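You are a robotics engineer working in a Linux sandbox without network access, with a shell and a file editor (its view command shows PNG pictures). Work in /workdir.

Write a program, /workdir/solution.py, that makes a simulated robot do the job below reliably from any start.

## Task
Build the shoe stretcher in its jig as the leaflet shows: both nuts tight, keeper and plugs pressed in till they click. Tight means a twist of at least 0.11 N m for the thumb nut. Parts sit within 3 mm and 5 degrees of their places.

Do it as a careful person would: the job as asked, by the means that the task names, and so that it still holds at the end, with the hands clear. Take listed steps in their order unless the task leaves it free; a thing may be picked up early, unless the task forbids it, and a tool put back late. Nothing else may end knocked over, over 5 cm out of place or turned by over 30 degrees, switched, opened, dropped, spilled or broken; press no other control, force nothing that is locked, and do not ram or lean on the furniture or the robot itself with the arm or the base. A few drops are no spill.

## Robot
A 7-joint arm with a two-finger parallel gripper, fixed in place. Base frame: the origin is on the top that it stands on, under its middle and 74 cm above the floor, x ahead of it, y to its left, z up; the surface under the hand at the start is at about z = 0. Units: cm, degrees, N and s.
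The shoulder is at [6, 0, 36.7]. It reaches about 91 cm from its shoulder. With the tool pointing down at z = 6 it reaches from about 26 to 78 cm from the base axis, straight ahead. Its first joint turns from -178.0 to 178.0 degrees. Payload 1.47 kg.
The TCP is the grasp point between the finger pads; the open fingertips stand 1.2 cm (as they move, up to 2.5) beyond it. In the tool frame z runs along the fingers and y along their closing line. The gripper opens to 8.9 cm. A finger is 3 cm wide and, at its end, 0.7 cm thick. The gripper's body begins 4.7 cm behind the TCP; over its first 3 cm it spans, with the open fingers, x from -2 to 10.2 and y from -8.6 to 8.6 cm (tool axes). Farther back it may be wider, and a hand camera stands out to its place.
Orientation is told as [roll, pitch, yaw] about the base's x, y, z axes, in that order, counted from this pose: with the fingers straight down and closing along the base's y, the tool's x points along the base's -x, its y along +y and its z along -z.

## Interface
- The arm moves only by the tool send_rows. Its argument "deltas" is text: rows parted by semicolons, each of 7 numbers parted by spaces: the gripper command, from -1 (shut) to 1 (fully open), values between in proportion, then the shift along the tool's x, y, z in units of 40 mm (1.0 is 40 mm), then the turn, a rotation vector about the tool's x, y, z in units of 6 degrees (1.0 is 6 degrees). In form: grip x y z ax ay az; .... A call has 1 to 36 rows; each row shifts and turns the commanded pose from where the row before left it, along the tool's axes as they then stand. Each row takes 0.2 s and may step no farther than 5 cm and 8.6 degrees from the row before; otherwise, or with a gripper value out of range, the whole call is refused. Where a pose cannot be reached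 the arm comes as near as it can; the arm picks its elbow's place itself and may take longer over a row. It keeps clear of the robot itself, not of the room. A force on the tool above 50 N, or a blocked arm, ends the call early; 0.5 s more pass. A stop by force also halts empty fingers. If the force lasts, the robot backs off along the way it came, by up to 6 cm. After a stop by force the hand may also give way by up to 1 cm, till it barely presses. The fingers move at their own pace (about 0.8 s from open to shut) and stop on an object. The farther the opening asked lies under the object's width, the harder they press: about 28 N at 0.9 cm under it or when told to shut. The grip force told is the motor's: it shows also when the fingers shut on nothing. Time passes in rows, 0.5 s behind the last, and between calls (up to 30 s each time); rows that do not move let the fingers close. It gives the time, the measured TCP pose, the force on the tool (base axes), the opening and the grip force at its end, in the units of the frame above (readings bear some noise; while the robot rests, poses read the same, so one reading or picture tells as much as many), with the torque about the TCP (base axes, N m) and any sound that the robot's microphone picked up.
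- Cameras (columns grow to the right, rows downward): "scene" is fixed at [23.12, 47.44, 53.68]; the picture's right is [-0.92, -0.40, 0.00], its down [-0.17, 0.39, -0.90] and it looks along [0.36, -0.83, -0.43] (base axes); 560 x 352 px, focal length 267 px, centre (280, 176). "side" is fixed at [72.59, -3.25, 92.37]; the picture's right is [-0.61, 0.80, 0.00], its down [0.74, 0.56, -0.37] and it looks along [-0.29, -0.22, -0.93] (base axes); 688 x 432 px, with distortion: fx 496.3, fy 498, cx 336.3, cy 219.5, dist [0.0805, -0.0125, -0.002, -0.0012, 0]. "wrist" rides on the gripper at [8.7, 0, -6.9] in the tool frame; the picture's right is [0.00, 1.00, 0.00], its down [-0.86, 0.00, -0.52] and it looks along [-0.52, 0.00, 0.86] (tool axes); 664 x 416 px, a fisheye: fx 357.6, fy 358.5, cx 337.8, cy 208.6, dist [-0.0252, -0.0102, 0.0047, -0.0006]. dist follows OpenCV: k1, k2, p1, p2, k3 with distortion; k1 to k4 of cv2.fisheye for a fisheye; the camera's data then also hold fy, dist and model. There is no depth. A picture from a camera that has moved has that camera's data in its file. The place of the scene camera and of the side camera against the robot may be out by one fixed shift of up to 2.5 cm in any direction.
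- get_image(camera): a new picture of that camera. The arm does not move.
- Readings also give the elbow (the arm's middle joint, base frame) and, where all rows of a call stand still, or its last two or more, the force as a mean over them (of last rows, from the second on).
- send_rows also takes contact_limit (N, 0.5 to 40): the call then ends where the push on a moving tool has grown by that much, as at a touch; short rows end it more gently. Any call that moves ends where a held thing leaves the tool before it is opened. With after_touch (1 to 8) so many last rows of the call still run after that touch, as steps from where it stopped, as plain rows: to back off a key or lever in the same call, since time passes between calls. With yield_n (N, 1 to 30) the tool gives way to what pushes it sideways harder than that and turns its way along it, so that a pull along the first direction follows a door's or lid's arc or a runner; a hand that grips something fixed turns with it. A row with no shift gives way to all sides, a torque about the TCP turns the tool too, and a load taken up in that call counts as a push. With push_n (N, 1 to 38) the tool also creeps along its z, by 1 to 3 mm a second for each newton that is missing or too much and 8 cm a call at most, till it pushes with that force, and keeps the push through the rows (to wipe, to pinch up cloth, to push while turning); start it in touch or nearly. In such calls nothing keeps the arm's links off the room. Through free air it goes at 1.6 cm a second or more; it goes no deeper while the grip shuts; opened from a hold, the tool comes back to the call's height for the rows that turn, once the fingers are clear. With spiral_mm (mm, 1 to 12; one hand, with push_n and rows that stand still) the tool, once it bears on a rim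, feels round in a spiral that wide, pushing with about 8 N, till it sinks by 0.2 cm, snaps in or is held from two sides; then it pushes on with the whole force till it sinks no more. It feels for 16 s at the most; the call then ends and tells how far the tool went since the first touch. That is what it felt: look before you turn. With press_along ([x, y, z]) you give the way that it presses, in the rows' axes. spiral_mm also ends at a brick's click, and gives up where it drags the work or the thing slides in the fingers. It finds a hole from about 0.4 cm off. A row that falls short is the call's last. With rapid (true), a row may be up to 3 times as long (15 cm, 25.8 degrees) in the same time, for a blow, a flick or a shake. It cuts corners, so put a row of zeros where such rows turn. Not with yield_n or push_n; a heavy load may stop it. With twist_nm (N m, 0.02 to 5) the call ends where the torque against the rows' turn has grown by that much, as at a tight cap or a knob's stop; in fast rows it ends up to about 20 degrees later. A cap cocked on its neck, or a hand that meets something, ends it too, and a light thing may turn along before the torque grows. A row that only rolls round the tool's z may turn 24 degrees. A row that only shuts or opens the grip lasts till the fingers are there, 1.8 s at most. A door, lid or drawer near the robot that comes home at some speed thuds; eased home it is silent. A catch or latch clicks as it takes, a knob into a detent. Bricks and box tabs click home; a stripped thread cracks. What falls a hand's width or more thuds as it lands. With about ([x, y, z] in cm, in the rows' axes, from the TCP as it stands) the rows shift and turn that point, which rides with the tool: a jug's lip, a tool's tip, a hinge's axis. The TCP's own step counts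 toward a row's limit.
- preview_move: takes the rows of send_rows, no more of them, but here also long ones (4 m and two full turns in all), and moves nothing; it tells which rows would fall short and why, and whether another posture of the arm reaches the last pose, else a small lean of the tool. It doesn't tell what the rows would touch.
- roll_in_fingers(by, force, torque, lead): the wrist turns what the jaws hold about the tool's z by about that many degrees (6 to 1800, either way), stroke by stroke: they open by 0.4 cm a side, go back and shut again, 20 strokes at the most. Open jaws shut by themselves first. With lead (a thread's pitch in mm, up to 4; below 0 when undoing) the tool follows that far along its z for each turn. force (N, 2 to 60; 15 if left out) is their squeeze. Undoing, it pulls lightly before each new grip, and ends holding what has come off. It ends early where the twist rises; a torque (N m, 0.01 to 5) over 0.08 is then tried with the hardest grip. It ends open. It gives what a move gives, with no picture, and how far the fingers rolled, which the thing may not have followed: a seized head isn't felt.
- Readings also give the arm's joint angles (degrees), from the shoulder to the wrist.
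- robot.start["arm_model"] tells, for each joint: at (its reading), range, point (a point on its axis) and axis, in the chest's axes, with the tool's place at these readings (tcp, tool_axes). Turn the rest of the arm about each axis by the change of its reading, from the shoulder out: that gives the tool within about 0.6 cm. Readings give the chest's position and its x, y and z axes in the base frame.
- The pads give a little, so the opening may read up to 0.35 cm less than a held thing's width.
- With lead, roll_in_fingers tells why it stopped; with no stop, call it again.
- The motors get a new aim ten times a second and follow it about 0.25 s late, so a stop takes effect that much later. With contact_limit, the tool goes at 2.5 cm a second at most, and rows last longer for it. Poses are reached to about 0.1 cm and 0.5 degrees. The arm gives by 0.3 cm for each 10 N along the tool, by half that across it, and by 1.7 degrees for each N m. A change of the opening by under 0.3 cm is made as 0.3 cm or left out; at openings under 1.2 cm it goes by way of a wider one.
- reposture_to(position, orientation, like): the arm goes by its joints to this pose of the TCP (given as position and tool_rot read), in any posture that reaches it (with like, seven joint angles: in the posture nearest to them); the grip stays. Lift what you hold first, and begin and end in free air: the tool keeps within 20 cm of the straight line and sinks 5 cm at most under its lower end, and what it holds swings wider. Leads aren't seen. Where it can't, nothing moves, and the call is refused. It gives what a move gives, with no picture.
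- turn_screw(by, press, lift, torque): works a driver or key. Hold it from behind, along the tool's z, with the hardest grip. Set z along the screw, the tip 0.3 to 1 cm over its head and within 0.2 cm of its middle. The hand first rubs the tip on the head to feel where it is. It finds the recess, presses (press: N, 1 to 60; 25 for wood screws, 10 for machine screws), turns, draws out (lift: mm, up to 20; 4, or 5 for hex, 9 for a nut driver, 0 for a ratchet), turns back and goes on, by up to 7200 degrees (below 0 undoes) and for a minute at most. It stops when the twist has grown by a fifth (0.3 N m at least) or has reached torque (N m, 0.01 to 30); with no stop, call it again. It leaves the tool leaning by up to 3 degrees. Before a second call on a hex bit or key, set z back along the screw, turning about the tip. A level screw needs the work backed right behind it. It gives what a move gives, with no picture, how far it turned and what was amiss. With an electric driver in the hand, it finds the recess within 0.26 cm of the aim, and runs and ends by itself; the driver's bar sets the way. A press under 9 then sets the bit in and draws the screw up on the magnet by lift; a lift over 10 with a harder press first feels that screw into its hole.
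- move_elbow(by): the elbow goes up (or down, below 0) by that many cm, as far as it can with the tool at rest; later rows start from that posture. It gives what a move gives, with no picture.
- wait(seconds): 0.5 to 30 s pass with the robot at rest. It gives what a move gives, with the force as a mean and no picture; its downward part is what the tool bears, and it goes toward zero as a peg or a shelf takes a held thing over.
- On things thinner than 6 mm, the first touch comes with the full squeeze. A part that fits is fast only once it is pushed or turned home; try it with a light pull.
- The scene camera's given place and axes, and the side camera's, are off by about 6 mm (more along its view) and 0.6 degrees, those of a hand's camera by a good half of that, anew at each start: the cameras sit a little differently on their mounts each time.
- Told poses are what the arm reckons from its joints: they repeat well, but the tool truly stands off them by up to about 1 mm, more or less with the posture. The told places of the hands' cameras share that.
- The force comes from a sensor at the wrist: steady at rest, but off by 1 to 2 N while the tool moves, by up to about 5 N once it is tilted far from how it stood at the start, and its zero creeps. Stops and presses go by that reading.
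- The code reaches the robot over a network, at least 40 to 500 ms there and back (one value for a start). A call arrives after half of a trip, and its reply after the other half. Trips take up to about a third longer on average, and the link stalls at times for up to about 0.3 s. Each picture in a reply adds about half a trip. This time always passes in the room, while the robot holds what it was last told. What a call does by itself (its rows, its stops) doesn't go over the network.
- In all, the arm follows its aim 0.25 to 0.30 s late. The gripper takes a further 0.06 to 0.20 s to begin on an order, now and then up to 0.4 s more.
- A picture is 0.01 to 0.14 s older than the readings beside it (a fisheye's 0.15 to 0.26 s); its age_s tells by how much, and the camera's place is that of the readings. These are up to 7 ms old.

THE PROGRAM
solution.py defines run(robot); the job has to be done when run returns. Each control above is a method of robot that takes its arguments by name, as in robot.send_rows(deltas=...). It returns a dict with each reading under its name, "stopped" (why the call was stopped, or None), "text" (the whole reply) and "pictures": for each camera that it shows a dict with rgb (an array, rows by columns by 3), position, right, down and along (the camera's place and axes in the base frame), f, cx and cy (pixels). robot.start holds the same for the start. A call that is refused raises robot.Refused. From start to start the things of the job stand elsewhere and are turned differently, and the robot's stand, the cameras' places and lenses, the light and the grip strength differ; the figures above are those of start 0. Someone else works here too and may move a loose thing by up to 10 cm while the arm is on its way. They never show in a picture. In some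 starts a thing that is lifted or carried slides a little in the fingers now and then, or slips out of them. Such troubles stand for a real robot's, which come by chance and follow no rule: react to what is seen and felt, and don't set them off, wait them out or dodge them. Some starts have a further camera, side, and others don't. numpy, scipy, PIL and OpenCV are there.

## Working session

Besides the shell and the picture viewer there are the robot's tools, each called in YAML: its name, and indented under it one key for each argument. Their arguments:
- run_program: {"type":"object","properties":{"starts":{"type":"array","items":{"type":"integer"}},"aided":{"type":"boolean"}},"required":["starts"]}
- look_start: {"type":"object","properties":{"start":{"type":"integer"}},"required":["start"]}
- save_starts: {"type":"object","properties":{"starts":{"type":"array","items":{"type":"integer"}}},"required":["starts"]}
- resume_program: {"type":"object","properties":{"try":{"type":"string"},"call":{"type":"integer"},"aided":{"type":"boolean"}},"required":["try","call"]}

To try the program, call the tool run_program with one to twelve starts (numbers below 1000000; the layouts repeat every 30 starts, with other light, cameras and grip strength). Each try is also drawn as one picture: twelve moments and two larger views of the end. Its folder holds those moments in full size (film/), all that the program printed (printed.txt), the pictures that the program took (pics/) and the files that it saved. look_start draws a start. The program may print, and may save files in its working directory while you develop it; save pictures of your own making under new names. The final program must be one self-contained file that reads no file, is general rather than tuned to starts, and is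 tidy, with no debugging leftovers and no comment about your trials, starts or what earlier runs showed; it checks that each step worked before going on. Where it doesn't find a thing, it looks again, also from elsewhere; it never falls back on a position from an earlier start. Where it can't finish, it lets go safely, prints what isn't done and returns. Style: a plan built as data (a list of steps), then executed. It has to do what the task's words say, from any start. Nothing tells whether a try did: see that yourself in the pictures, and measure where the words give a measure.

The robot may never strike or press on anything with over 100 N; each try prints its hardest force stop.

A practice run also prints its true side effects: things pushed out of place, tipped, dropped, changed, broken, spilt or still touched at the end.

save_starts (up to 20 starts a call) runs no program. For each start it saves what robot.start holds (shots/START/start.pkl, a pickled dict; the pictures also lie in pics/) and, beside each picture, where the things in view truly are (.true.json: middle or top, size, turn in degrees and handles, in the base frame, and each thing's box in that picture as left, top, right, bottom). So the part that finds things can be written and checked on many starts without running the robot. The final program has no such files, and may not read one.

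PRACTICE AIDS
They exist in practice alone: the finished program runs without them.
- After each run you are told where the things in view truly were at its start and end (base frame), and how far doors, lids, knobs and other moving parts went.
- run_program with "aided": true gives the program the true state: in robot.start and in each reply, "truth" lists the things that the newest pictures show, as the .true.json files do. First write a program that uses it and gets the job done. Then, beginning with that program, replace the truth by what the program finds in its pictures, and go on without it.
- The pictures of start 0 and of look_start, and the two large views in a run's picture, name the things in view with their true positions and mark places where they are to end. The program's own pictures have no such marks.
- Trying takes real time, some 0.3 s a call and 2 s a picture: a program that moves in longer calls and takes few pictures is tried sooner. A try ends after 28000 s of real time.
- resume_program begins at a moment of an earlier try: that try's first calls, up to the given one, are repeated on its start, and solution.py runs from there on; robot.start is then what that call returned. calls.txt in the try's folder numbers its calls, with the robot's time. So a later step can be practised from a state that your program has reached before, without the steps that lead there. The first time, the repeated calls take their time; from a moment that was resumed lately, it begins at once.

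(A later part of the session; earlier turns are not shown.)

```bash
cd /workdir/dev; cat src/00_head.py src/10_arm.py src/20_view.py src/30_jig.py
```

```text
"""Builds the shoe stretcher in its jig. Units: cm, N and, inside the program, radians."""
import math
from dataclasses import dataclass, field
from functools import cached_property

import cv2
import numpy as np
from scipy import ndimage
from scipy.optimize import least_squares
from scipy.spatial import ConvexHull
from scipy.spatial.transform import Rotation

X, Y, Z = np.eye(3)
DOWN = np.diag([-1.0, 1.0, -1.0])
rad = np.radians


class Trouble(Exception):
    """A step did not work as planned."""


def unit(v):
    v = np.asarray(v, float)
    return v / np.maximum(np.linalg.norm(v, axis=-1, keepdims=True), 1e-12)


def turn(rotvec):
    return Rotation.from_rotvec(rotvec).as_matrix()


def turn_of(matrix):
    return Rotation.from_matrix(matrix).as_rotvec()


def wrap(angle):
    return (angle + np.pi) % (2 * np.pi) - np.pi


def pose(position=(0, 0, 0), rotation=np.eye(3)):
    """A 4 x 4 pose, or a stack of them."""
    position, rotation = np.asarray(position, float), np.asarray(rotation, float)
    out = np.zeros(np.broadcast_shapes(position.shape[:-1], rotation.shape[:-2]) + (4, 4))
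    out[..., :3, :3], out[..., :3, 3], out[..., 3, 3] = rotation, position, 1.0
    return out


def flat(x, y, z=0.0, yaw=0.0):
    return pose((x, y, z), turn(Z * yaw))


def inv(T):
    back = np.swapaxes(T[..., :3, :3], -1, -2)
    return pose(-(back @ T[..., :3, 3:])[..., 0], back)


def apply(T, points):
    return np.asarray(points, float) @ np.swapaxes(T[..., :3, :3], -1, -2) + (
        T[:3, 3] if T.ndim == 2 else T[..., None, :3, 3])


def shifted(T, by):
    return pose(T[..., :3, 3] + by, T[..., :3, :3])


def yaw_of(T):
    return np.arctan2(T[..., 1, 0], T[..., 0, 0])


def tilt_of(T):
    return np.arccos(np.clip(T[..., 2, 2], -1, 1))


def gap(A, B):
    """Distance and angle between two poses."""
    return np.linalg.norm(A[:3, 3] - B[:3, 3]), np.linalg.norm(turn_of(A[:3, :3].T @ B[:3, :3]))


def between(A, B, share):
    """Poses on the straight way from A to B."""
    share = np.asarray(share, float)[:, None]
    return pose(A[:3, 3] + share * (B[:3, 3] - A[:3, 3]), A[:3, :3] @ turn(share * turn_of(A[:3, :3].T @ B[:3, :3])))


def hand_axes(yaw, pitch=0.0, roll=0.0):
    """Tool axes: fingers down, pitched (above 0 lifts the camera), rolled, then turned about the vertical."""
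    yaw, pitch, roll = (np.asarray(a, float)[..., None] for a in (yaw, pitch, roll))
    return turn(yaw * Z) @ turn(roll * X) @ turn(pitch * Y) @ DOWN


def box(x, y, z):
    return np.array([(a, b, c) for a in x for b in y for c in z], float)


def ring(radius, z, count=16, at=(0, 0)):
    angle = np.arange(count) * 2 * np.pi / count
    return np.c_[at[0] + radius * np.cos(angle), at[1] + radius * np.sin(angle), np.full(count, z)]


def prism(polygon, low, high):
    return np.array([(x, y, z) for z in (low, high) for x, y in np.asarray(polygon)[:, :2]], float)


def turned(*levels, count=20, at=(0, 0)):
    """A round piece about an upright axis, from (radius, z) pairs."""
    return np.concatenate([ring(radius * 1.005, z, count, at) for radius, z in levels])


# ---------------------------------------------------------------- the arm

FULL_OPENING = 8.89
PLATE = ((-13.7, 13.9), (-13.0, 21.7), (7.3, 10.1))
CAMERA_MOUNT = pose((8.65, 0, -6.87), [[0, -0.8563, -0.5165], [1, 0, 0], [0, -0.5165, 0.8563]])


def tip_depth(opening):
    """How far the fingertips stand beyond the TCP at an opening."""
    swing = np.arcsin(0.6448 - (FULL_OPENING - opening) / 11.0)
    return 5.5 * np.cos(swing) - 3.0


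class Chain:
    """The arm's kinematics, for many postures at a time."""

    def __init__(self, start):
        model = start['arm_model']
        chest = np.array(start['chest position'], float)
        self.rest = rad(model['at'])
        self.low, self.high = rad(model['range']).T
        self.points = np.array(model['point']) + chest
        self.axes = unit(model['axis'])
        self.tool = pose(np.array(model['tcp']) + chest, turn(turn_of(np.array(model['tool_axes']).T)))
        self.shoulder = self.points[0]
        self.cross = np.array([np.cross(np.eye(3), a) for a in self.axes])

    def forward(self, q):
        """Tool poses, and the joints' points and axes."""
        R, t = np.broadcast_to(np.eye(3), (len(q), 3, 3)), np.zeros((len(q), 3))
        points, axes = np.empty((len(q), 7, 3)), np.empty((len(q), 7, 3))
        sin, cos = np.sin(q - self.rest), np.cos(q - self.rest)
        for j, K in enumerate(self.cross):
            points[:, j], axes[:, j] = R @ self.points[j] + t, R @ self.axes[j]
            R = R @ (np.eye(3) + sin[:, j, None, None] * K + (1 - cos[:, j, None, None]) * (K @ K))
            t = points[:, j] - R @ self.points[j]
        return pose(t, R) @ self.tool, points, axes

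    def azimuth(self, T):
        return np.arctan2(T[..., 1, 3] - self.shoulder[1], T[..., 0, 3] - self.shoulder[0])

    def solve(self, goals, seed=None, rounds=24):
        """Elbow-up postures for tool poses, and whether each is reached with room to spare in the joints."""
        if seed is None:
            wrist = shifted(goals, -20 * goals[:, :3, 2])
            q = np.tile(rad([0, 20, 0, 120, 0, 45, 0]), (len(goals), 1))
            q[:, 0] = self.azimuth(wrist)
            q[:, 6] = wrap(q[:, 0] - np.arctan2(-goals[:, 0, 1], goals[:, 1, 1]) + np.pi)
        else:
            q = np.array(np.broadcast_to(seed, (len(goals), 7)))
        damping = np.diag([1, 1, 40, 1, 1, 1, 1]) * 1.5
        for _ in range(rounds):
            T, points, axes = self.forward(q)
            miss = np.c_[goals[:, :3, 3] - T[:, :3, 3], 20 * turn_of(goals[:, :3, :3] @ np.swapaxes(T[:, :3, :3], 1, 2))]
            Jt = np.concatenate([np.cross(axes, T[:, None, :3, 3] - points), 20 * axes], 2)
            pull = (Jt @ miss[..., None])[..., 0]
            pull[:, 2] -= 0.3 * damping[2, 2] * q[:, 2]
            step = np.linalg.solve(Jt @ np.swapaxes(Jt, 1, 2) + damping, pull[..., None])[..., 0]
            q = q + step * np.minimum(1, 0.5 / np.maximum(abs(step).max(1, keepdims=True), 1e-9))
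            q[:, 6] = wrap(q[:, 6])
            q[:, :6] = np.clip(q[:, :6], np.maximum(self.low, rad([-175, -116, -175, 30, -175, -95, -175]))[:6], self.high[:6])
        spare = np.minimum(q - self.low, self.high - q)
        return q, (np.linalg.norm(miss, axis=1) < 0.15) & (spare.min(1) > rad(6))


# ---------------------------------------------------------------- pictures

def soft(value):
    return 0.5 + 0.5 * np.tanh(0.5 * value)


@dataclass
class Lens:
    """What all pictures share: the camera's place on the tool, gains that undo its colour cast, the grey pockets."""
    mount: np.ndarray = field(default_factory=CAMERA_MOUNT.copy)
    gains: np.ndarray = field(default_factory=lambda: np.ones(3, np.float32))
    pockets: list = field(default_factory=list)


class View:
    """One picture of the wrist camera."""

    def __init__(self, picture, hand, opening, lens):
        self.rgb = np.asarray(picture['rgb'], np.float32)
        self.focal = np.array([picture['f'], picture.get('fy', picture['f'])])
        self.centre = np.array([picture['cx'], picture['cy']])
        self.dist = np.asarray(picture['dist'], float)
        self.hand, self.opening, self.lens = hand, opening, lens
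        self.size = np.array(self.rgb.shape[1::-1])
        self.cache = {}

    @property
    def camera(self):
        return self.hand @ self.lens.mount

    @property
    def eye(self):
        return self.camera[:3, 3]

    def bend(self, angle):
        a2, k = angle * angle, self.dist
        return 1 + a2 * (k[0] + a2 * (k[1] + a2 * (k[2] + a2 * k[3])))

    def project(self, points):
        camera = self.camera
        local = (points - camera[:3, 3]) @ camera[:3, :3]
        radius = np.maximum(np.hypot(local[..., 0], local[..., 1]), 1e-9)
        angle = np.minimum(np.arctan2(radius, local[..., 2]), 1.35)
        return self.centre + self.focal * local[..., :2] * (angle * self.bend(angle) / radius)[..., None]

    def rays(self, pixels):
        m = (np.asarray(pixels, float) - self.centre) / self.focal
        bent = np.maximum(np.linalg.norm(m, axis=-1), 1e-9)
        angle = bent
        for _ in range(6):
            angle = bent / self.bend(angle)
        return np.concatenate([m * (np.sin(angle) / bent)[..., None], np.cos(angle)[..., None]], -1) @ self.camera[:3, :3].T

    def at_height(self, pixels, z):
        rays = self.rays(pixels)
        return self.eye + rays * ((z - self.eye[2]) / np.minimum(rays[..., 2], -1e-3))[..., None]

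    @staticmethod
    def read(image, pixels, outside=0.0):
        listed = np.asarray(pixels, np.float32).reshape(-1, 2)
        grid = np.resize(listed, (len(listed) // 256 + 1, 256, 2))
        values = cv2.remap(image, grid, None, cv2.INTER_LINEAR, borderValue=(outside,) * 4)
        return values.reshape((-1,) + image.shape[2:])[:len(listed)].reshape(np.shape(pixels)[:-1] + image.shape[2:])

    def mask(self, pieces, grow=0):
        """1 where the picture shows any of these convex pieces."""
        mask, axis = np.zeros(self.rgb.shape[:2], np.uint8), self.camera[:3, 2]
        for piece in pieces:
            if (unit(piece - self.eye) @ axis).max() > 0.3:
                cv2.fillConvexPoly(mask, np.int32(16 * cv2.convexHull(np.float32(self.project(piece)))), 1, shift=4)
        return cv2.dilate(mask, np.ones((2 * grow + 1,) * 2, np.uint8))

    @property
    def clear(self):
        """1 where the picture shows the room and not the fingers or the lens's rim."""
        if 'clear' not in self.cache:
            disc = cv2.circle(np.zeros(self.rgb.shape[:2], np.uint8), np.int32(self.centre).tolist(), int(self.focal[0]), 1, -1)
            fingers = self.mask([apply(self.hand, piece) for piece in finger_pieces(self.opening)], 2)
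            self.cache['clear'] = np.float32(cv2.erode(disc, np.ones((5, 5), np.uint8), borderValue=0) > fingers)
        return self.cache['clear']

    def sees(self, points):
        return (self.read(self.clear, self.project(points)) > 0.99) & ~behind_stand(self.eye, points)

    @property
    def green(self):
        if 'green' not in self.cache:
            self.cache['green'] = self.rgb @ np.float32([-0.385, 1, -0.615])
        return self.cache['green']

    def layer(self, name):
        """For each pixel: how well it fits a material's colour, its log brightness, or how much it is a dark spot."""
        if name not in self.cache:
            rgb = cv2.GaussianBlur(self.rgb, (0, 0), 0.7)
            r, light, b = cv2.split(np.log(rgb * self.lens.gains + 4))
            redder, warmer = r - light, light - b
            grey = soft((0.18 - np.hypot(redder, warmer + 0.03)) / 0.025)
            glare = soft((rgb[..., 1] - 238) / 3) * np.maximum(soft((rgb[..., 2] - 222) / 4), soft((warmer - 0.42) / 0.02))
            glare = np.maximum(glare, 0.85 * soft((rgb[..., 1] - 249) / 1.5))
            bright = np.log(rgb @ np.float32([0.5, 0.4, 0.1]) + 10)
            blurs = [cv2.GaussianBlur(bright, (0, 0), s) for s in (0.9, 1.5, 2.5, 4.2, 7.0)]
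            spot = np.max([wide - fine for fine, wide in zip(blurs, blurs[2:])], 0)
            red, green, blue = cv2.split(rgb * self.lens.gains)
            dull = (0.62 * soft((19 - red + blue) / 2.5) + 0.38 * soft((6 - red + blue) / 2)) * soft((red - green + 10) / 1.5)
            dark, steel = soft((105 - green) / 8), np.maximum(grey * soft((light - 3.9) / 0.08), glare)
            if self.lens.pockets:
                pocket = self.mask(self.lens.pockets, 2) > 0
                size = int(np.clip(2.8 * self.scale(self.lens.pockets[0].mean(0)), 9, 91)) | 1
                shade = cv2.morphologyEx(light, cv2.MORPH_BLACKHAT, np.ones((size, size), np.uint8))
                dark, steel = np.where(pocket, dark * (0.45 * soft((shade - 0.33) / 0.05) + 0.55 * soft((shade - 0.8) / 0.08)), dark), np.where(pocket, 0.45 * steel, steel)
            self.cache.update(
                edge=np.minimum(np.hypot(*np.gradient(blurs[0])) / 0.08, 1),
                tones=np.log(rgb + 12), bright=bright, spot=np.clip(spot / 0.25, 0, 1), black=dull * dark, steel=steel,
                brass=np.maximum(soft((warmer - 0.52 - 0.3 * np.maximum(0, 4.4 - light)) / 0.035), 0.7 * glare),
                red=soft((redder - warmer - 0.27) / 0.035) * soft((redder - 0.3) / 0.03),
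                wood=soft((light - 4.72) / 0.12 + np.minimum(0.035 - redder + warmer, 0.1) / 0.025)
                * soft((redder - 0.07) / 0.015) * soft((0.52 - warmer) / 0.03))
        return self.cache[name]

    def value(self, name, points, unseen=0.0):
        return np.where(self.sees(points), self.read(self.layer(name), self.project(points)), unseen)

    def scale(self, point):
        """Pixels to a cm at a point."""
        return self.focal[0] / np.linalg.norm(point - self.eye, axis=-1)


def behind_stand(eye, points):
    """Whether the robot's plate hides points from an eye."""
    hidden = False
    for z in (PLATE[2][0], PLATE[2][1]):
        share = np.clip((z - points[..., 2:]) / np.maximum(eye[..., 2:] - points[..., 2:], 1e-3), 0, 1)
        x, y, _ = np.moveaxis(points + share * (eye - points), -1, 0)
        hidden = hidden | (x > PLATE[0][0]) & (x < PLATE[0][1]) & (y > PLATE[1][0]) & (y < PLATE[1][1])
    return hidden


def finger_pieces(opening):
    """Convex pieces that cover the fingers and their links, in the tool frame."""
    half, tip = opening / 2, tip_depth(opening)
    pieces = [box((-1.5, 1.5), (half, half + 0.7), (tip, tip - 4.6)),
              box((-0.9, 0.9), (half, half + 1.45), (tip - 1.5, tip - 4.6)),
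              np.r_[box((-1.6, 1.6), (half + 0.2, half + 2.2), (tip - 3.9, tip - 6.5)),
                    box((-1.6, 1.6), (half + 0.2, half + 4.6), (tip - 5.6, tip - 6.5))]]
    return [piece * (1, side, 1) for piece in pieces for side in (1, -1)]


def steepest(view, image, pixels, normals, reach):
    """Offsets along the normals to where the image falls fastest, and how fast it falls there."""
    steps = np.arange(-reach - 1, reach + 1.1, 0.5)
    line = pixels[:, None] + steps[:, None] * normals[:, None]
    fall = -2 * ndimage.gaussian_filter1d(view.read(image, line), 1.5, axis=1, order=1, mode='nearest')
    best = np.clip((fall * (1 - 0.3 * (steps / reach) ** 2)).argmax(1), 1, len(steps) - 2)
    before, peak, after = (fall[np.arange(len(fall)), best + k] for k in (-1, 0, 1))
    offset = steps[best] + np.clip(0.25 * (before - after) / np.minimum(before - 2 * peak + after, -1e-6), -0.5, 0.5)
    return offset, np.where(abs(offset) < reach, peak, 0.0)


def image_normals(view, points, tangents, outward):
    """Pixels of edge points, and the unit normals of their edges there, pointing outward."""
    pixels = view.project(points)
    along = view.project(points + 0.02 * tangents) - pixels
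    normals = unit(np.stack([along[:, 1], -along[:, 0]], 1))
    return pixels, normals * np.sign(((view.project(points + 0.02 * outward) - pixels) * normals).sum(1))[:, None]


# ---------------------------------------------------------------- the jig, and the camera's mount

JIG_TOP, POCKET_FLOOR = 1.6, 1.2
JIG_GREEN = np.array([82, 125, 102])
JIG_OUTLINE = np.array([(-17, -6), (17, -6), (17, 6), (-17, 6)], float)
TOE_POCKET = np.array([(-1.57, 0.82), (15.05, 0.82), (15.02, 1.36), (14.25, 2.64), (13.52, 3.34), (12.46, 3.94),
                       (11.42, 4.27), (10.44, 4.45), (8.82, 4.57), (7.26, 4.54), (2.24, 3.99), (-1.57, 3.56)])
HEEL_POCKET = np.array([(-10.02, -2.77), (-10.02, 2.77), (-12.7, 2.77), (-13.46, 2.62), (-14.1, 2.35), (-14.9, 1.65),
                        (-15.3, 1.02), (-15.52, 0), (-15.3, -1.02), (-14.9, -1.65), (-14.1, -2.35), (-13.46, -2.62),
                        (-12.7, -2.77)])
POCKETS = [TOE_POCKET, TOE_POCKET[::-1] * (1, -1), HEEL_POCKET]


def along_polygon(polygon, step):
    """Points on a counter-clockwise polygon, with their tangents and outward normals, at z = 0."""
    points, tangents = [], []
    for a, b in zip(polygon, np.roll(polygon, -1, 0)):
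        count = max(1, int(np.linalg.norm(b - a) / step))
        points += [a + (b - a) * (k + 0.5) / count for k in range(count)]
        tangents += [unit(b - a)] * count
    points, tangents = (np.c_[np.array(v), np.zeros(len(v))] for v in (points, tangents))
    return points, tangents, np.cross(tangents, Z)


JIG_EDGES = [np.concatenate(v) for v in zip(along_polygon(JIG_OUTLINE, 0.4),
                                            *(along_polygon(p[::-1], 0.4) for p in POCKETS))]


def spot_jig(views):
    """The jig's rough pose, by matching its green top in the pictures; None if they don't show it."""
    scale, corner = 1.5, np.array([-40.0, -90.0])
    grid = np.stack(np.meshgrid(np.arange(220), np.arange(270)), -1) / scale + corner
    grid = np.concatenate([grid, np.full(grid.shape[:2] + (1,), JIG_TOP)], -1)
    votes, seen = 0.0, 1e-3
    for view in views:
        pixels = view.project(grid)
        clear = view.read(view.clear, pixels)
        votes = votes + clear * view.read(np.float32(view.green > 0.065 * view.rgb.sum(2) + 2), pixels)
        seen = seen + clear
    green = np.float32(np.where(seen > 0.5, 2 * votes / seen - 1, 0))
    best = (0.0, None)
    for yaw in rad(np.arange(0, 360, 3)):
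        kernel = np.zeros((65, 65), np.float32)
        for polygon, value in [(JIG_OUTLINE * (1.12, 1.35), -1), (JIG_OUTLINE, 1)] + [(p, -1) for p in POCKETS]:
            corners = polygon @ turn(Z * yaw)[:2, :2].T * scale + 32
            cv2.fillPoly(kernel, [np.int32(corners * 16)], value, shift=4)
        kernel = np.where(kernel > 0, 0.5 / (kernel > 0).sum(), 0.5 * kernel / (kernel < 0).sum())
        _, score, _, (col, row) = cv2.minMaxLoc(cv2.filter2D(green, -1, np.float32(kernel), borderType=cv2.BORDER_CONSTANT))
        if score > best[0]:
            best = score, flat(*grid[row, col, :2], 0, yaw)
    return best[1] if best[0] > 0.55 else None


def fit_jig(views, jig, reaches, mount=None):
    """Fits the jig's pose to its edges in the pictures; and with it the camera's mount, in place, if that is given."""
    points, tangents, outward = JIG_EDGES
    points = points + Z * JIG_TOP
    state = np.r_[jig[:2, 3], yaw_of(jig)]
    usual, spread = state, np.array([0.3, 0.3, 0.003])
    if mount is not None:
        state = np.r_[state, mount[:3, 3] - CAMERA_MOUNT[:3, 3], turn_of(CAMERA_MOUNT[:3, :3].T @ mount[:3, :3])]
        usual, spread = np.r_[usual, np.zeros(6)], np.r_[9, 9, 9, [0.35] * 3, [rad(0.35)] * 3]

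    def placed(values):
        if mount is not None:
            mount[:] = pose(CAMERA_MOUNT[:3, 3] + values[3:6], CAMERA_MOUNT[:3, :3] @ turn(values[6:]))
        return flat(values[0], values[1], 0, values[2])

    def misses(values):
        T = placed(values)
        return np.concatenate([((view.project(apply(T, model)) - pixels) * normals).sum(1)
                               for view, model, pixels, normals in marks] + [3 * (values - usual) / spread])

    for reach in reaches:
        jig, marks = placed(state), []
        for view in views:
            world = apply(jig, points)
            pixels, normals = image_normals(view, world, tangents @ jig[:3, :3].T, outward @ jig[:3, :3].T)
            span = max(2.5, reach * view.focal[0] / np.linalg.norm(view.eye - jig[:3, 3]))
            offset, fall = steepest(view, view.green, pixels, normals, span)
            good = view.sees(world) & (fall > max(1.5, 0.4 * np.percentile(fall, 70)))
            marks.append((view, points[good], (pixels + offset[:, None] * normals)[good], normals[good]))
        state = least_squares(misses, state, loss='soft_l1', f_scale=0.4, x_scale='jac', max_nfev=12).x
    return placed(state)


def calibrate(views, jig, lens):
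    """Sets the camera's mount by the jig's edges and its gains by the jig's green; gives the jig's pose."""
    jig = fit_jig(views, jig, (1.3, 0.8, 0.4, 0.25, 0.15, 0.15), lens.mount)
    patch = apply(jig, box(np.arange(-9, -2, 0.7), np.arange(-5, 5.5), [JIG_TOP]))
    green = np.concatenate([view.read(view.rgb, view.project(patch))[view.sees(patch)] for view in views])
    lens.gains = np.float32(JIG_GREEN / np.median(green, 0))
    lens.pockets = [apply(jig, prism(pocket, POCKET_FLOOR, JIG_TOP)) for pocket in POCKETS]
    for view in views:
        view.cache.clear()
    return jig
```

```bash
cd /workdir/dev; cat src/35_shapes.py src/40_space.py
```

```text
# ---------------------------------------------------------------- the things' shapes

@dataclass
class Grip:
    """A place to pinch a thing. The jaws close along `across`, or in any direction square to `around`.

    The fingertips reach one of `depths` beyond the centre. A `rough` grip only serves to shift the thing.
    """
    centre: tuple
    width: float
    pieces: tuple
    across: np.ndarray = None
    around: np.ndarray = None
    depths: tuple = (0.6, 0.4, 0.25)
    rough: float = 0.0


@dataclass(eq=False)
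class Shape:
    """Convex pieces with the colour that outlines them, dark holes that face up, and points of known colour."""
    name: str
    pieces: list
    centre: tuple
    holes: np.ndarray = field(default_factory=lambda: np.zeros((0, 3)))
    samples: list = field(default_factory=list)
    grips: list = field(default_factory=list)
    creases: list = field(default_factory=list)
    rests: tuple = (0,)
    round: bool = False
    alike: list = field(default_factory=lambda: [np.eye(4)])

    def __post_init__(self):
        self.centre, self.holes = np.array(self.centre, float), np.array(self.holes, float)
        self.points = np.concatenate([piece for piece, _ in self.pieces])
        self.size = np.linalg.norm(self.points - self.centre, axis=1).max()
        self.colour = self.pieces[0][1]

    @cached_property
    def faces(self):
        """The face planes of each piece."""
        return [np.unique(ConvexHull(piece).equations.round(4), axis=0) for piece, _ in self.pieces]


HALF_TURNS = [np.eye(4), flat(0, 0, 0, np.pi)]


def lying(*levels, count=16):
    """A round piece about the x axis, from (radius, x) pairs."""
    return turned(*levels, count=count)[:, [2, 0, 1]]


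def toe_shape(side):
    """A toe half; its rounded side faces side * y."""
    def section(x, top):
        width = np.interp(x, [-8.25, 0.5, 2.1, 3.7, 4.7, 5.7, 6.75, 7.45, 8.25], [2.6, 3.55, 3.6, 3.47, 3.29, 2.95, 2.35, 1.66, 0.4])
        return [(x, side * (y - 1.8), z) for y, z in
                [(0, 0), (width, 0), (width, top - 1.2), (0.88 * width, top - 0.35), (0.62 * width, top), (0, top)]]

    def loft(*stations):
        return np.concatenate([section(x, top) for x, top in stations]), None

    mirror = np.array([1, side, 1])
    stud = np.array([5.55, -0.5, 0]) * mirror
    top = np.r_[box((-7.6, -5.4), (-1.3, -0.2), [2.6]), box((-4.1, -1.9), (-1.3, 0), [4.0]), box((1.2, 3.4, 4.6), (-1.3, 0.6), [2.6])]
    return Shape('toe half', [loft((-8.25, 2.6), (0.5, 2.6), (2.1, 2.6), (3.7, 2.6), (4.7, 2.6), (5.7, 2.6), (6.95, 2.6), (8.25, 1.8)),
                              loft((-4.75, 4.0), (-1.35, 4.0), (0.75, 2.6)),
                              (turned((0.21, 2.6), (0.21, 4.3), count=8, at=stud), 'steel')],
                 (-0.7, -0.2 * side, 1.5), np.array([(-3.03, -0.49, 4.07), (-6.43, -0.59, 2.67), (2.17, -0.1, 2.67)]) * mirror,
                 [(top * mirror, 'wood', 1.0)],
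                 [Grip((2.0, 0, 1.25), 3.6, (0, 1), across=Y),
                  Grip((-2.6, -0.15 * side, 1.6), 3.3, (0, 1), across=Y, rough=0.3),
                  Grip((-6.0, -0.35 * side, 1.3), 3.0, (0, 1), across=Y, rough=1.5),
                  Grip(stud + Z * 3.6, 0.42, (2,), around=Z, rough=3.0)])


def heel_shape():
    back = ring(2.7, 0, 24)[6:19]
    top = box((-1.3, -0.2, 2.1), (-1.9, -1.1, 1.1, 1.9), [4.5])
    return Shape('heel block', [(prism(np.r_[back, [(2.7, -2.7, 0), (2.7, 2.7, 0)]], 0, 4.55), None)], (0.3, 0, 2.2),
                 [(0.9, 1.6, 4.57), (0.9, -1.6, 4.57)],
                 [(top, 'wood', 1.2), (box((3.3, 3.8), (-2, -1, 1, 2), [4.5]), 'wood', -0.3),
                  (box((-1.5, -0.5, 0.5, 1.5), [0], [4.5]), 'spot', 0.3)],
                 [Grip((1.0, 0, 3.0), 5.4, (0,), across=Y, depths=(1.2, 0.4)),
                  Grip((0, 0, 2.2), 5.4, (0,), across=X, depths=(1.0, 0.4))])


def spindle_shape():
    yoke = np.array([(8.0, -0.85), (9.25, -2.9), (10.8, -2.9), (10.8, 2.9), (9.25, 2.9), (8.0, 0.85)])
    cuts = np.r_[np.linspace(-7.7, 0.3, 5), np.linspace(1.4, 8.0, 5)]
    rod = [(lying((0.41, a), (0.41, b), count=12), 'steel') for a, b in zip(cuts, cuts[1:]) if b != 1.4]
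    pins = [(turned((0.27, -0.6), (0.27, -1.2), (0.17, -1.45), count=8, at=(9.9, y)), None) for y in (-2.1, 2.1)]
    return Shape('spindle', [(lying((0.95, -10.8), (1.25, -10.5), (1.25, -8.6), (0.7, -7.7)), 'red'),
                             (lying((1.48, 0.35), (1.48, 1.35), count=20), 'brass'), (prism(yoke, 0.6, 0.6), 'steel'),
                             (prism(yoke, -0.6, 0.55), None)] + rod + pins, (0.85, 0, 0),
                 samples=[(box([-9.4], [0], [0]), 'red', 1.0), (box([0.85], (-0.9, 0, 0.9), [0]), 'brass', 1.5),
                          (box((-6, -4, -2, 3, 5, 7), [0], [0]), 'steel', 1.0), (box((9.3, 10.3), (-2.2, -1, 1, 2.2), [0.6]), 'steel', 1.0)],
                 grips=[Grip((x, 0, 0), 1.0, tuple(range(4, 12)), around=X, depths=(0.9, 0.5), rough=max(0, -0.3 * x))
                        for x in (3.3, 4.8, -1.7, -3.5, -5.3)])


def link_shape():
    end = ring(0.9, 0, 20)[:11]
    outline = np.r_[end + 2.2 * Y, -end - 2.2 * Y]
    return Shape('toe link', [(prism(outline, 0.3, 0.4), 'steel'), (prism(outline, 0, 0.3), None)], (0, 0, 0.2),
                 [(0, 2.2, 0.36), (0, -2.2, 0.36)], alike=HALF_TURNS,
                 grips=[Grip((0, 0, 0.2), 1.8, (0, 1), across=X, depths=(0.45, 0.3, 0.1)),
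                        Grip((0, 0, 0.2), 6.2, (0, 1), across=Y, depths=(0.45, 0.3, 0.1), rough=1.0)])


TOES = {side: toe_shape(side) for side in (1, -1)}
HEEL, SPINDLE, LINK = heel_shape(), spindle_shape(), link_shape()
KEEPER = Shape('keeper', [(box((-0.88, 0.88), (-2.26, 2.26), (0.94, 1.63)), 'brass')]
               + [(turned((0.27, 0.94), (0.27, 0.25), (0.12, 0), count=10, at=(0, y)), 'brass') for y in (-1.6, 1.6)],
               (0, 0, 1.25), creases=[box((-0.88, 0.88), (-2.26, 2.26), [z])[[0, 1, 3, 2]] for z in (0.94, 1.63)],
               rests=(0, 53, 90, 180), alike=HALF_TURNS,
               grips=[Grip((0, 0, 1.28), 1.8, (0, 1, 2), across=X, depths=(0.5, 0.35, 0.2)),
                      Grip((0, 0, 1.28), 4.6, (0, 1, 2), across=Y, depths=(0.5, 0.35, 0.2))])
NUT = Shape('thumb nut', [(turned((0.76, 0), (0.85, 0.09), (0.85, 0.91), (0.76, 1.0)), 'brass')], (0, 0, 0.5), [(0, 0, 1.0)],
            creases=[ring(r, z, 20) for r in (0.8, 0.27) for z in (0, 1.0)], rests=(0, 90), round=True,
            alike=[np.eye(4), pose(Z, DOWN)], grips=[Grip((0, 0, 0.5), 1.7, (0,), around=Z, depths=(0.3, 0.15, 0.55))])
PLUG = Shape('plug', [(turned((0.93, 0.93), (0.92, 1.66), (0.66, 1.9), (0.05, 2.0)), 'black'),
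                      (turned((0.28, 0.93), (0.28, 0.3), (0.15, 0), count=10), 'black')], (0, 0, 1.35),
             creases=[ring(0.93, 0.93, 20), ring(0.92, 1.66, 20)], rests=(0, 51, 93, 143, 171, 180), round=True,
             grips=[Grip((0, 0, 1.3), 1.86, (0, 1), around=Z, depths=(0.5, 0.35, 0.2))])
SPACER, KNURLED_NUT, SLEEVE = (Shape(name, [(turned((radius, 0), (radius, top)), colour)], (0, 0, top / 2), round=True)
                               for name, radius, top, colour in [('spacer', 1.35, 1.35, 'brass'), ('knurled nut', 1.7, 1.4, 'black'),
                                                                 ('sleeve', 2.8, 5.0, 'red')])
BOARD = Shape('parts board', [(box((-21.75, 21.75), (-6.75, 6.75), (0.75, 0.8)), 'wood')]
              + [(box(x, y, (0.8, top)), None) for x, y, top in [
                  ((-19.35, -2.15), (3.8, 5.6), 2.1), ((-11.25, -9.25), (-4.7, -1.7), 2.55), ((0.65, 2.75), (-4.4, -2.0), 2.4),
                  ((8.1, 9.4), (-1.15, 1.7), 1.7), ((17.9, 19.25), (-2.05, 2.65), 2.1)]], (0, 0, 0.8),
              [(x, 4.72, 2.15) for x in (-18.55, -13.35, -8.15, -2.95)] + [(18.6, y, 2.15) for y in (-1.27, 1.93)],
              [(np.r_[box(np.arange(-21, 22, 3), (-6.1, 6.1), [0.8]), box((-21, 21), np.arange(-6, 7), [0.8])], 'wood', 1.0),
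               (np.r_[box(np.arange(-21, 22, 3), (-7.6, 7.4), [0.8]), box((-22.6, 22.6), np.arange(-6, 7), [0.8])], 'wood', -1.0)])
LEAN = turn(X * rad(63))
LEAFLET = Shape('leaflet', [(box((-21, 21), (0, 9), [0]) @ LEAN.T, 'steel')], (0, 0, 0), samples=[
    (np.r_[box(np.arange(-20, 21, 2), [0.6], [0]), box((-20.4, 20.4), np.arange(1, 9), [0])] @ LEAN.T, 'steel', 1.0),
    (np.r_[box(np.arange(-20, 21, 2), [-0.6], [0]), box((-21.8, 21.8), np.arange(1, 9), [0])] @ LEAN.T, 'steel', -1.0)])


# ---------------------------------------------------------------- free space

def filled(corners, step):
    """Points on the edges and faces of a box given by its 8 corners, in the order of box()."""
    c = corners.reshape(2, 2, 2, 3)
    counts = [max(2, math.ceil(np.linalg.norm(e - c[0, 0, 0]) / step) + 1) for e in (c[1, 0, 0], c[0, 1, 0], c[0, 0, 1])]
    share = np.stack(np.meshgrid(*(np.linspace(0, 1, n) for n in counts), indexing='ij'), -1).reshape(-1, 3)
    share = share[((share == 0) | (share == 1)).any(1)]
    weights = np.stack([1 - share, share], -1)
    return np.einsum('ni,nj,nk,ijkd->nd', weights[:, 0], weights[:, 1], weights[:, 2], c)


def finger_points(opening, narrowest=None, margin=0.1):
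    """Points on the fingers, over the way that they close from `opening` to `narrowest`."""
    inner = (opening if narrowest is None else narrowest) / 2
    half, tip = opening / 2, max(tip_depth(opening), tip_depth(2 * inner))
    points = np.r_[filled(box((-1.5 - margin, 1.5 + margin), (inner, half + 0.7 + margin), (tip, tip - 1.5)), 0.45),
                   filled(box((-1.5 - margin, 1.5 + margin), (inner, half + 1.3 + margin), (tip - 1.5, tip - 4.0)), 0.8)]
    return np.r_[points, points * (1, -1, 1)]


def body_points(opening):
    """Points on the fingers' links, the gripper's body and the camera."""
    half, tip = opening / 2, tip_depth(opening)
    return np.concatenate([filled(box((-1.6, 1.6), (-half - 2.2, half + 2.2), (tip - 4.0, tip - 5.6)), 1.6),
                           filled(box((-2, 2), (-half - 4.2, half + 4.2), (tip - 5.9, -8.0)), 1.8),
                           filled(box((6.8, 10.4), (-2.2, 2.2), (-4.7, -10.0)), 1.8),
                           filled(box((3.0, 9.0), (-1.2, 1.2), (-8.5, -13.0)), 1.8),
                           filled(box((-3.0, 3.0), (-6.0, 6.0), (-8.0, -11.0)), 2.0)]
                          + [ring(4.8, z, 14) for z in np.arange(-11, -26, -2.5)])


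BOWL = np.r_[ring(1.0, 0, 12), ring(0.87, -0.5, 10), ring(0.5, -0.87, 6), [-Z]]


def link_points(points):
    """Points on the undersides of the forearm and the wrist, from the joints' points of many postures."""
    elbow, wrist, head = points[:, 3], points[:, 5], points[:, 6]
    balls = [(elbow + (wrist - elbow) * s, 7.5) for s in np.linspace(0, 1, 6)] + [((wrist + head) / 2, 6.0)]
    return np.concatenate([centre[:, None] + radius * BOWL for centre, radius in balls], 1)


class Heights:
    """The height of whatever stands at each spot of the bench."""

    CORNER, CELL, SHAPE = np.array([-40.0, -90.0]), 0.125, (1440, 1200)

    def __init__(self, floor=0.0, cells=None):
        self.cells = np.full(self.SHAPE, floor, np.float32) if cells is None else cells
        self.coarse = None

    def copy(self):
        return Heights(cells=self.cells.copy())

    def add(self, points, top=None, sunk=False):
        """Enters a convex piece, as high as its highest point; sunk: a hollow with its floor at `top`."""
        hull = cv2.convexHull(np.float32((points[:, :2] - self.CORNER) / self.CELL))[:, 0]
        low = np.clip(np.floor(hull.min(0)).astype(int), 0, self.SHAPE[::-1])
        high = np.clip(np.ceil(hull.max(0)).astype(int) + 1, 0, self.SHAPE[::-1])
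        patch = self.cells[low[1]:high[1], low[0]:high[0]]
        if patch.size:
            mask = np.zeros(patch.shape, np.uint8)
            cv2.fillConvexPoly(mask, np.int32((hull - low) * 16), 1, shift=4)
            top = points[:, 2].max() if top is None else top
            patch[mask > 0] = top if sunk else np.maximum(patch[mask > 0], top)
        self.coarse = None

    def at(self, points, wide=False):
        """Heights under points; wide: the greatest within about 1 cm."""
        cells, size = self.cells, self.CELL
        if wide:
            if self.coarse is None:
                self.coarse = cv2.dilate(np.ascontiguousarray(cv2.dilate(cells, np.ones((5, 5)))[::4, ::4]), np.ones((3, 3)))
            cells, size = self.coarse, 4 * size
        index = np.rint((points[..., :2] - self.CORNER) / size).astype(int)
        return cells[np.clip(index[..., 1], 0, cells.shape[0] - 1), np.clip(index[..., 0], 0, cells.shape[1] - 1)]

    def room(self, points, wide=False):
        """The least height of each set of points over what is under them."""
        return (points[..., 2] - self.at(points, wide)).min(-1)


def in_sight(heights, points, eyes, start):
    """Whether nothing stands between points and eyes, from a distance `start` off the points on."""
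    line = points[..., None, :] + unit(eyes - points)[..., None, :] * np.geomspace(start, 16, 40)[:, None]
    return (line[..., 2] > heights.at(line)).all(-1) & ~behind_stand(eyes, points)


def robot_stand():
    """The raised plate that carries the arm, the arm's own column and the post behind it."""
    return [box(*PLATE), ring(6.5, 22.0, 16, (6, 0)), ring(3.0, 44.0, 12, (6, 0)), ring(4.5, 90.0, 12, (-10, 17))]


def leaflet_steps(T):
    """Boxes that cover a leaning leaflet and its stand."""
    return [apply(T, box((-21.4, 21.4), (y - 0.3, 20), [min(27, 2 * y + 1.6)])) for y in np.arange(0, 14, 0.5)]


NEXT_JOB = [box((44.5, 95), (-5, 24), [5.5]), box((52, 95), (-8, 24), [18]), box((43, 95), (23, 50), [27])]
```

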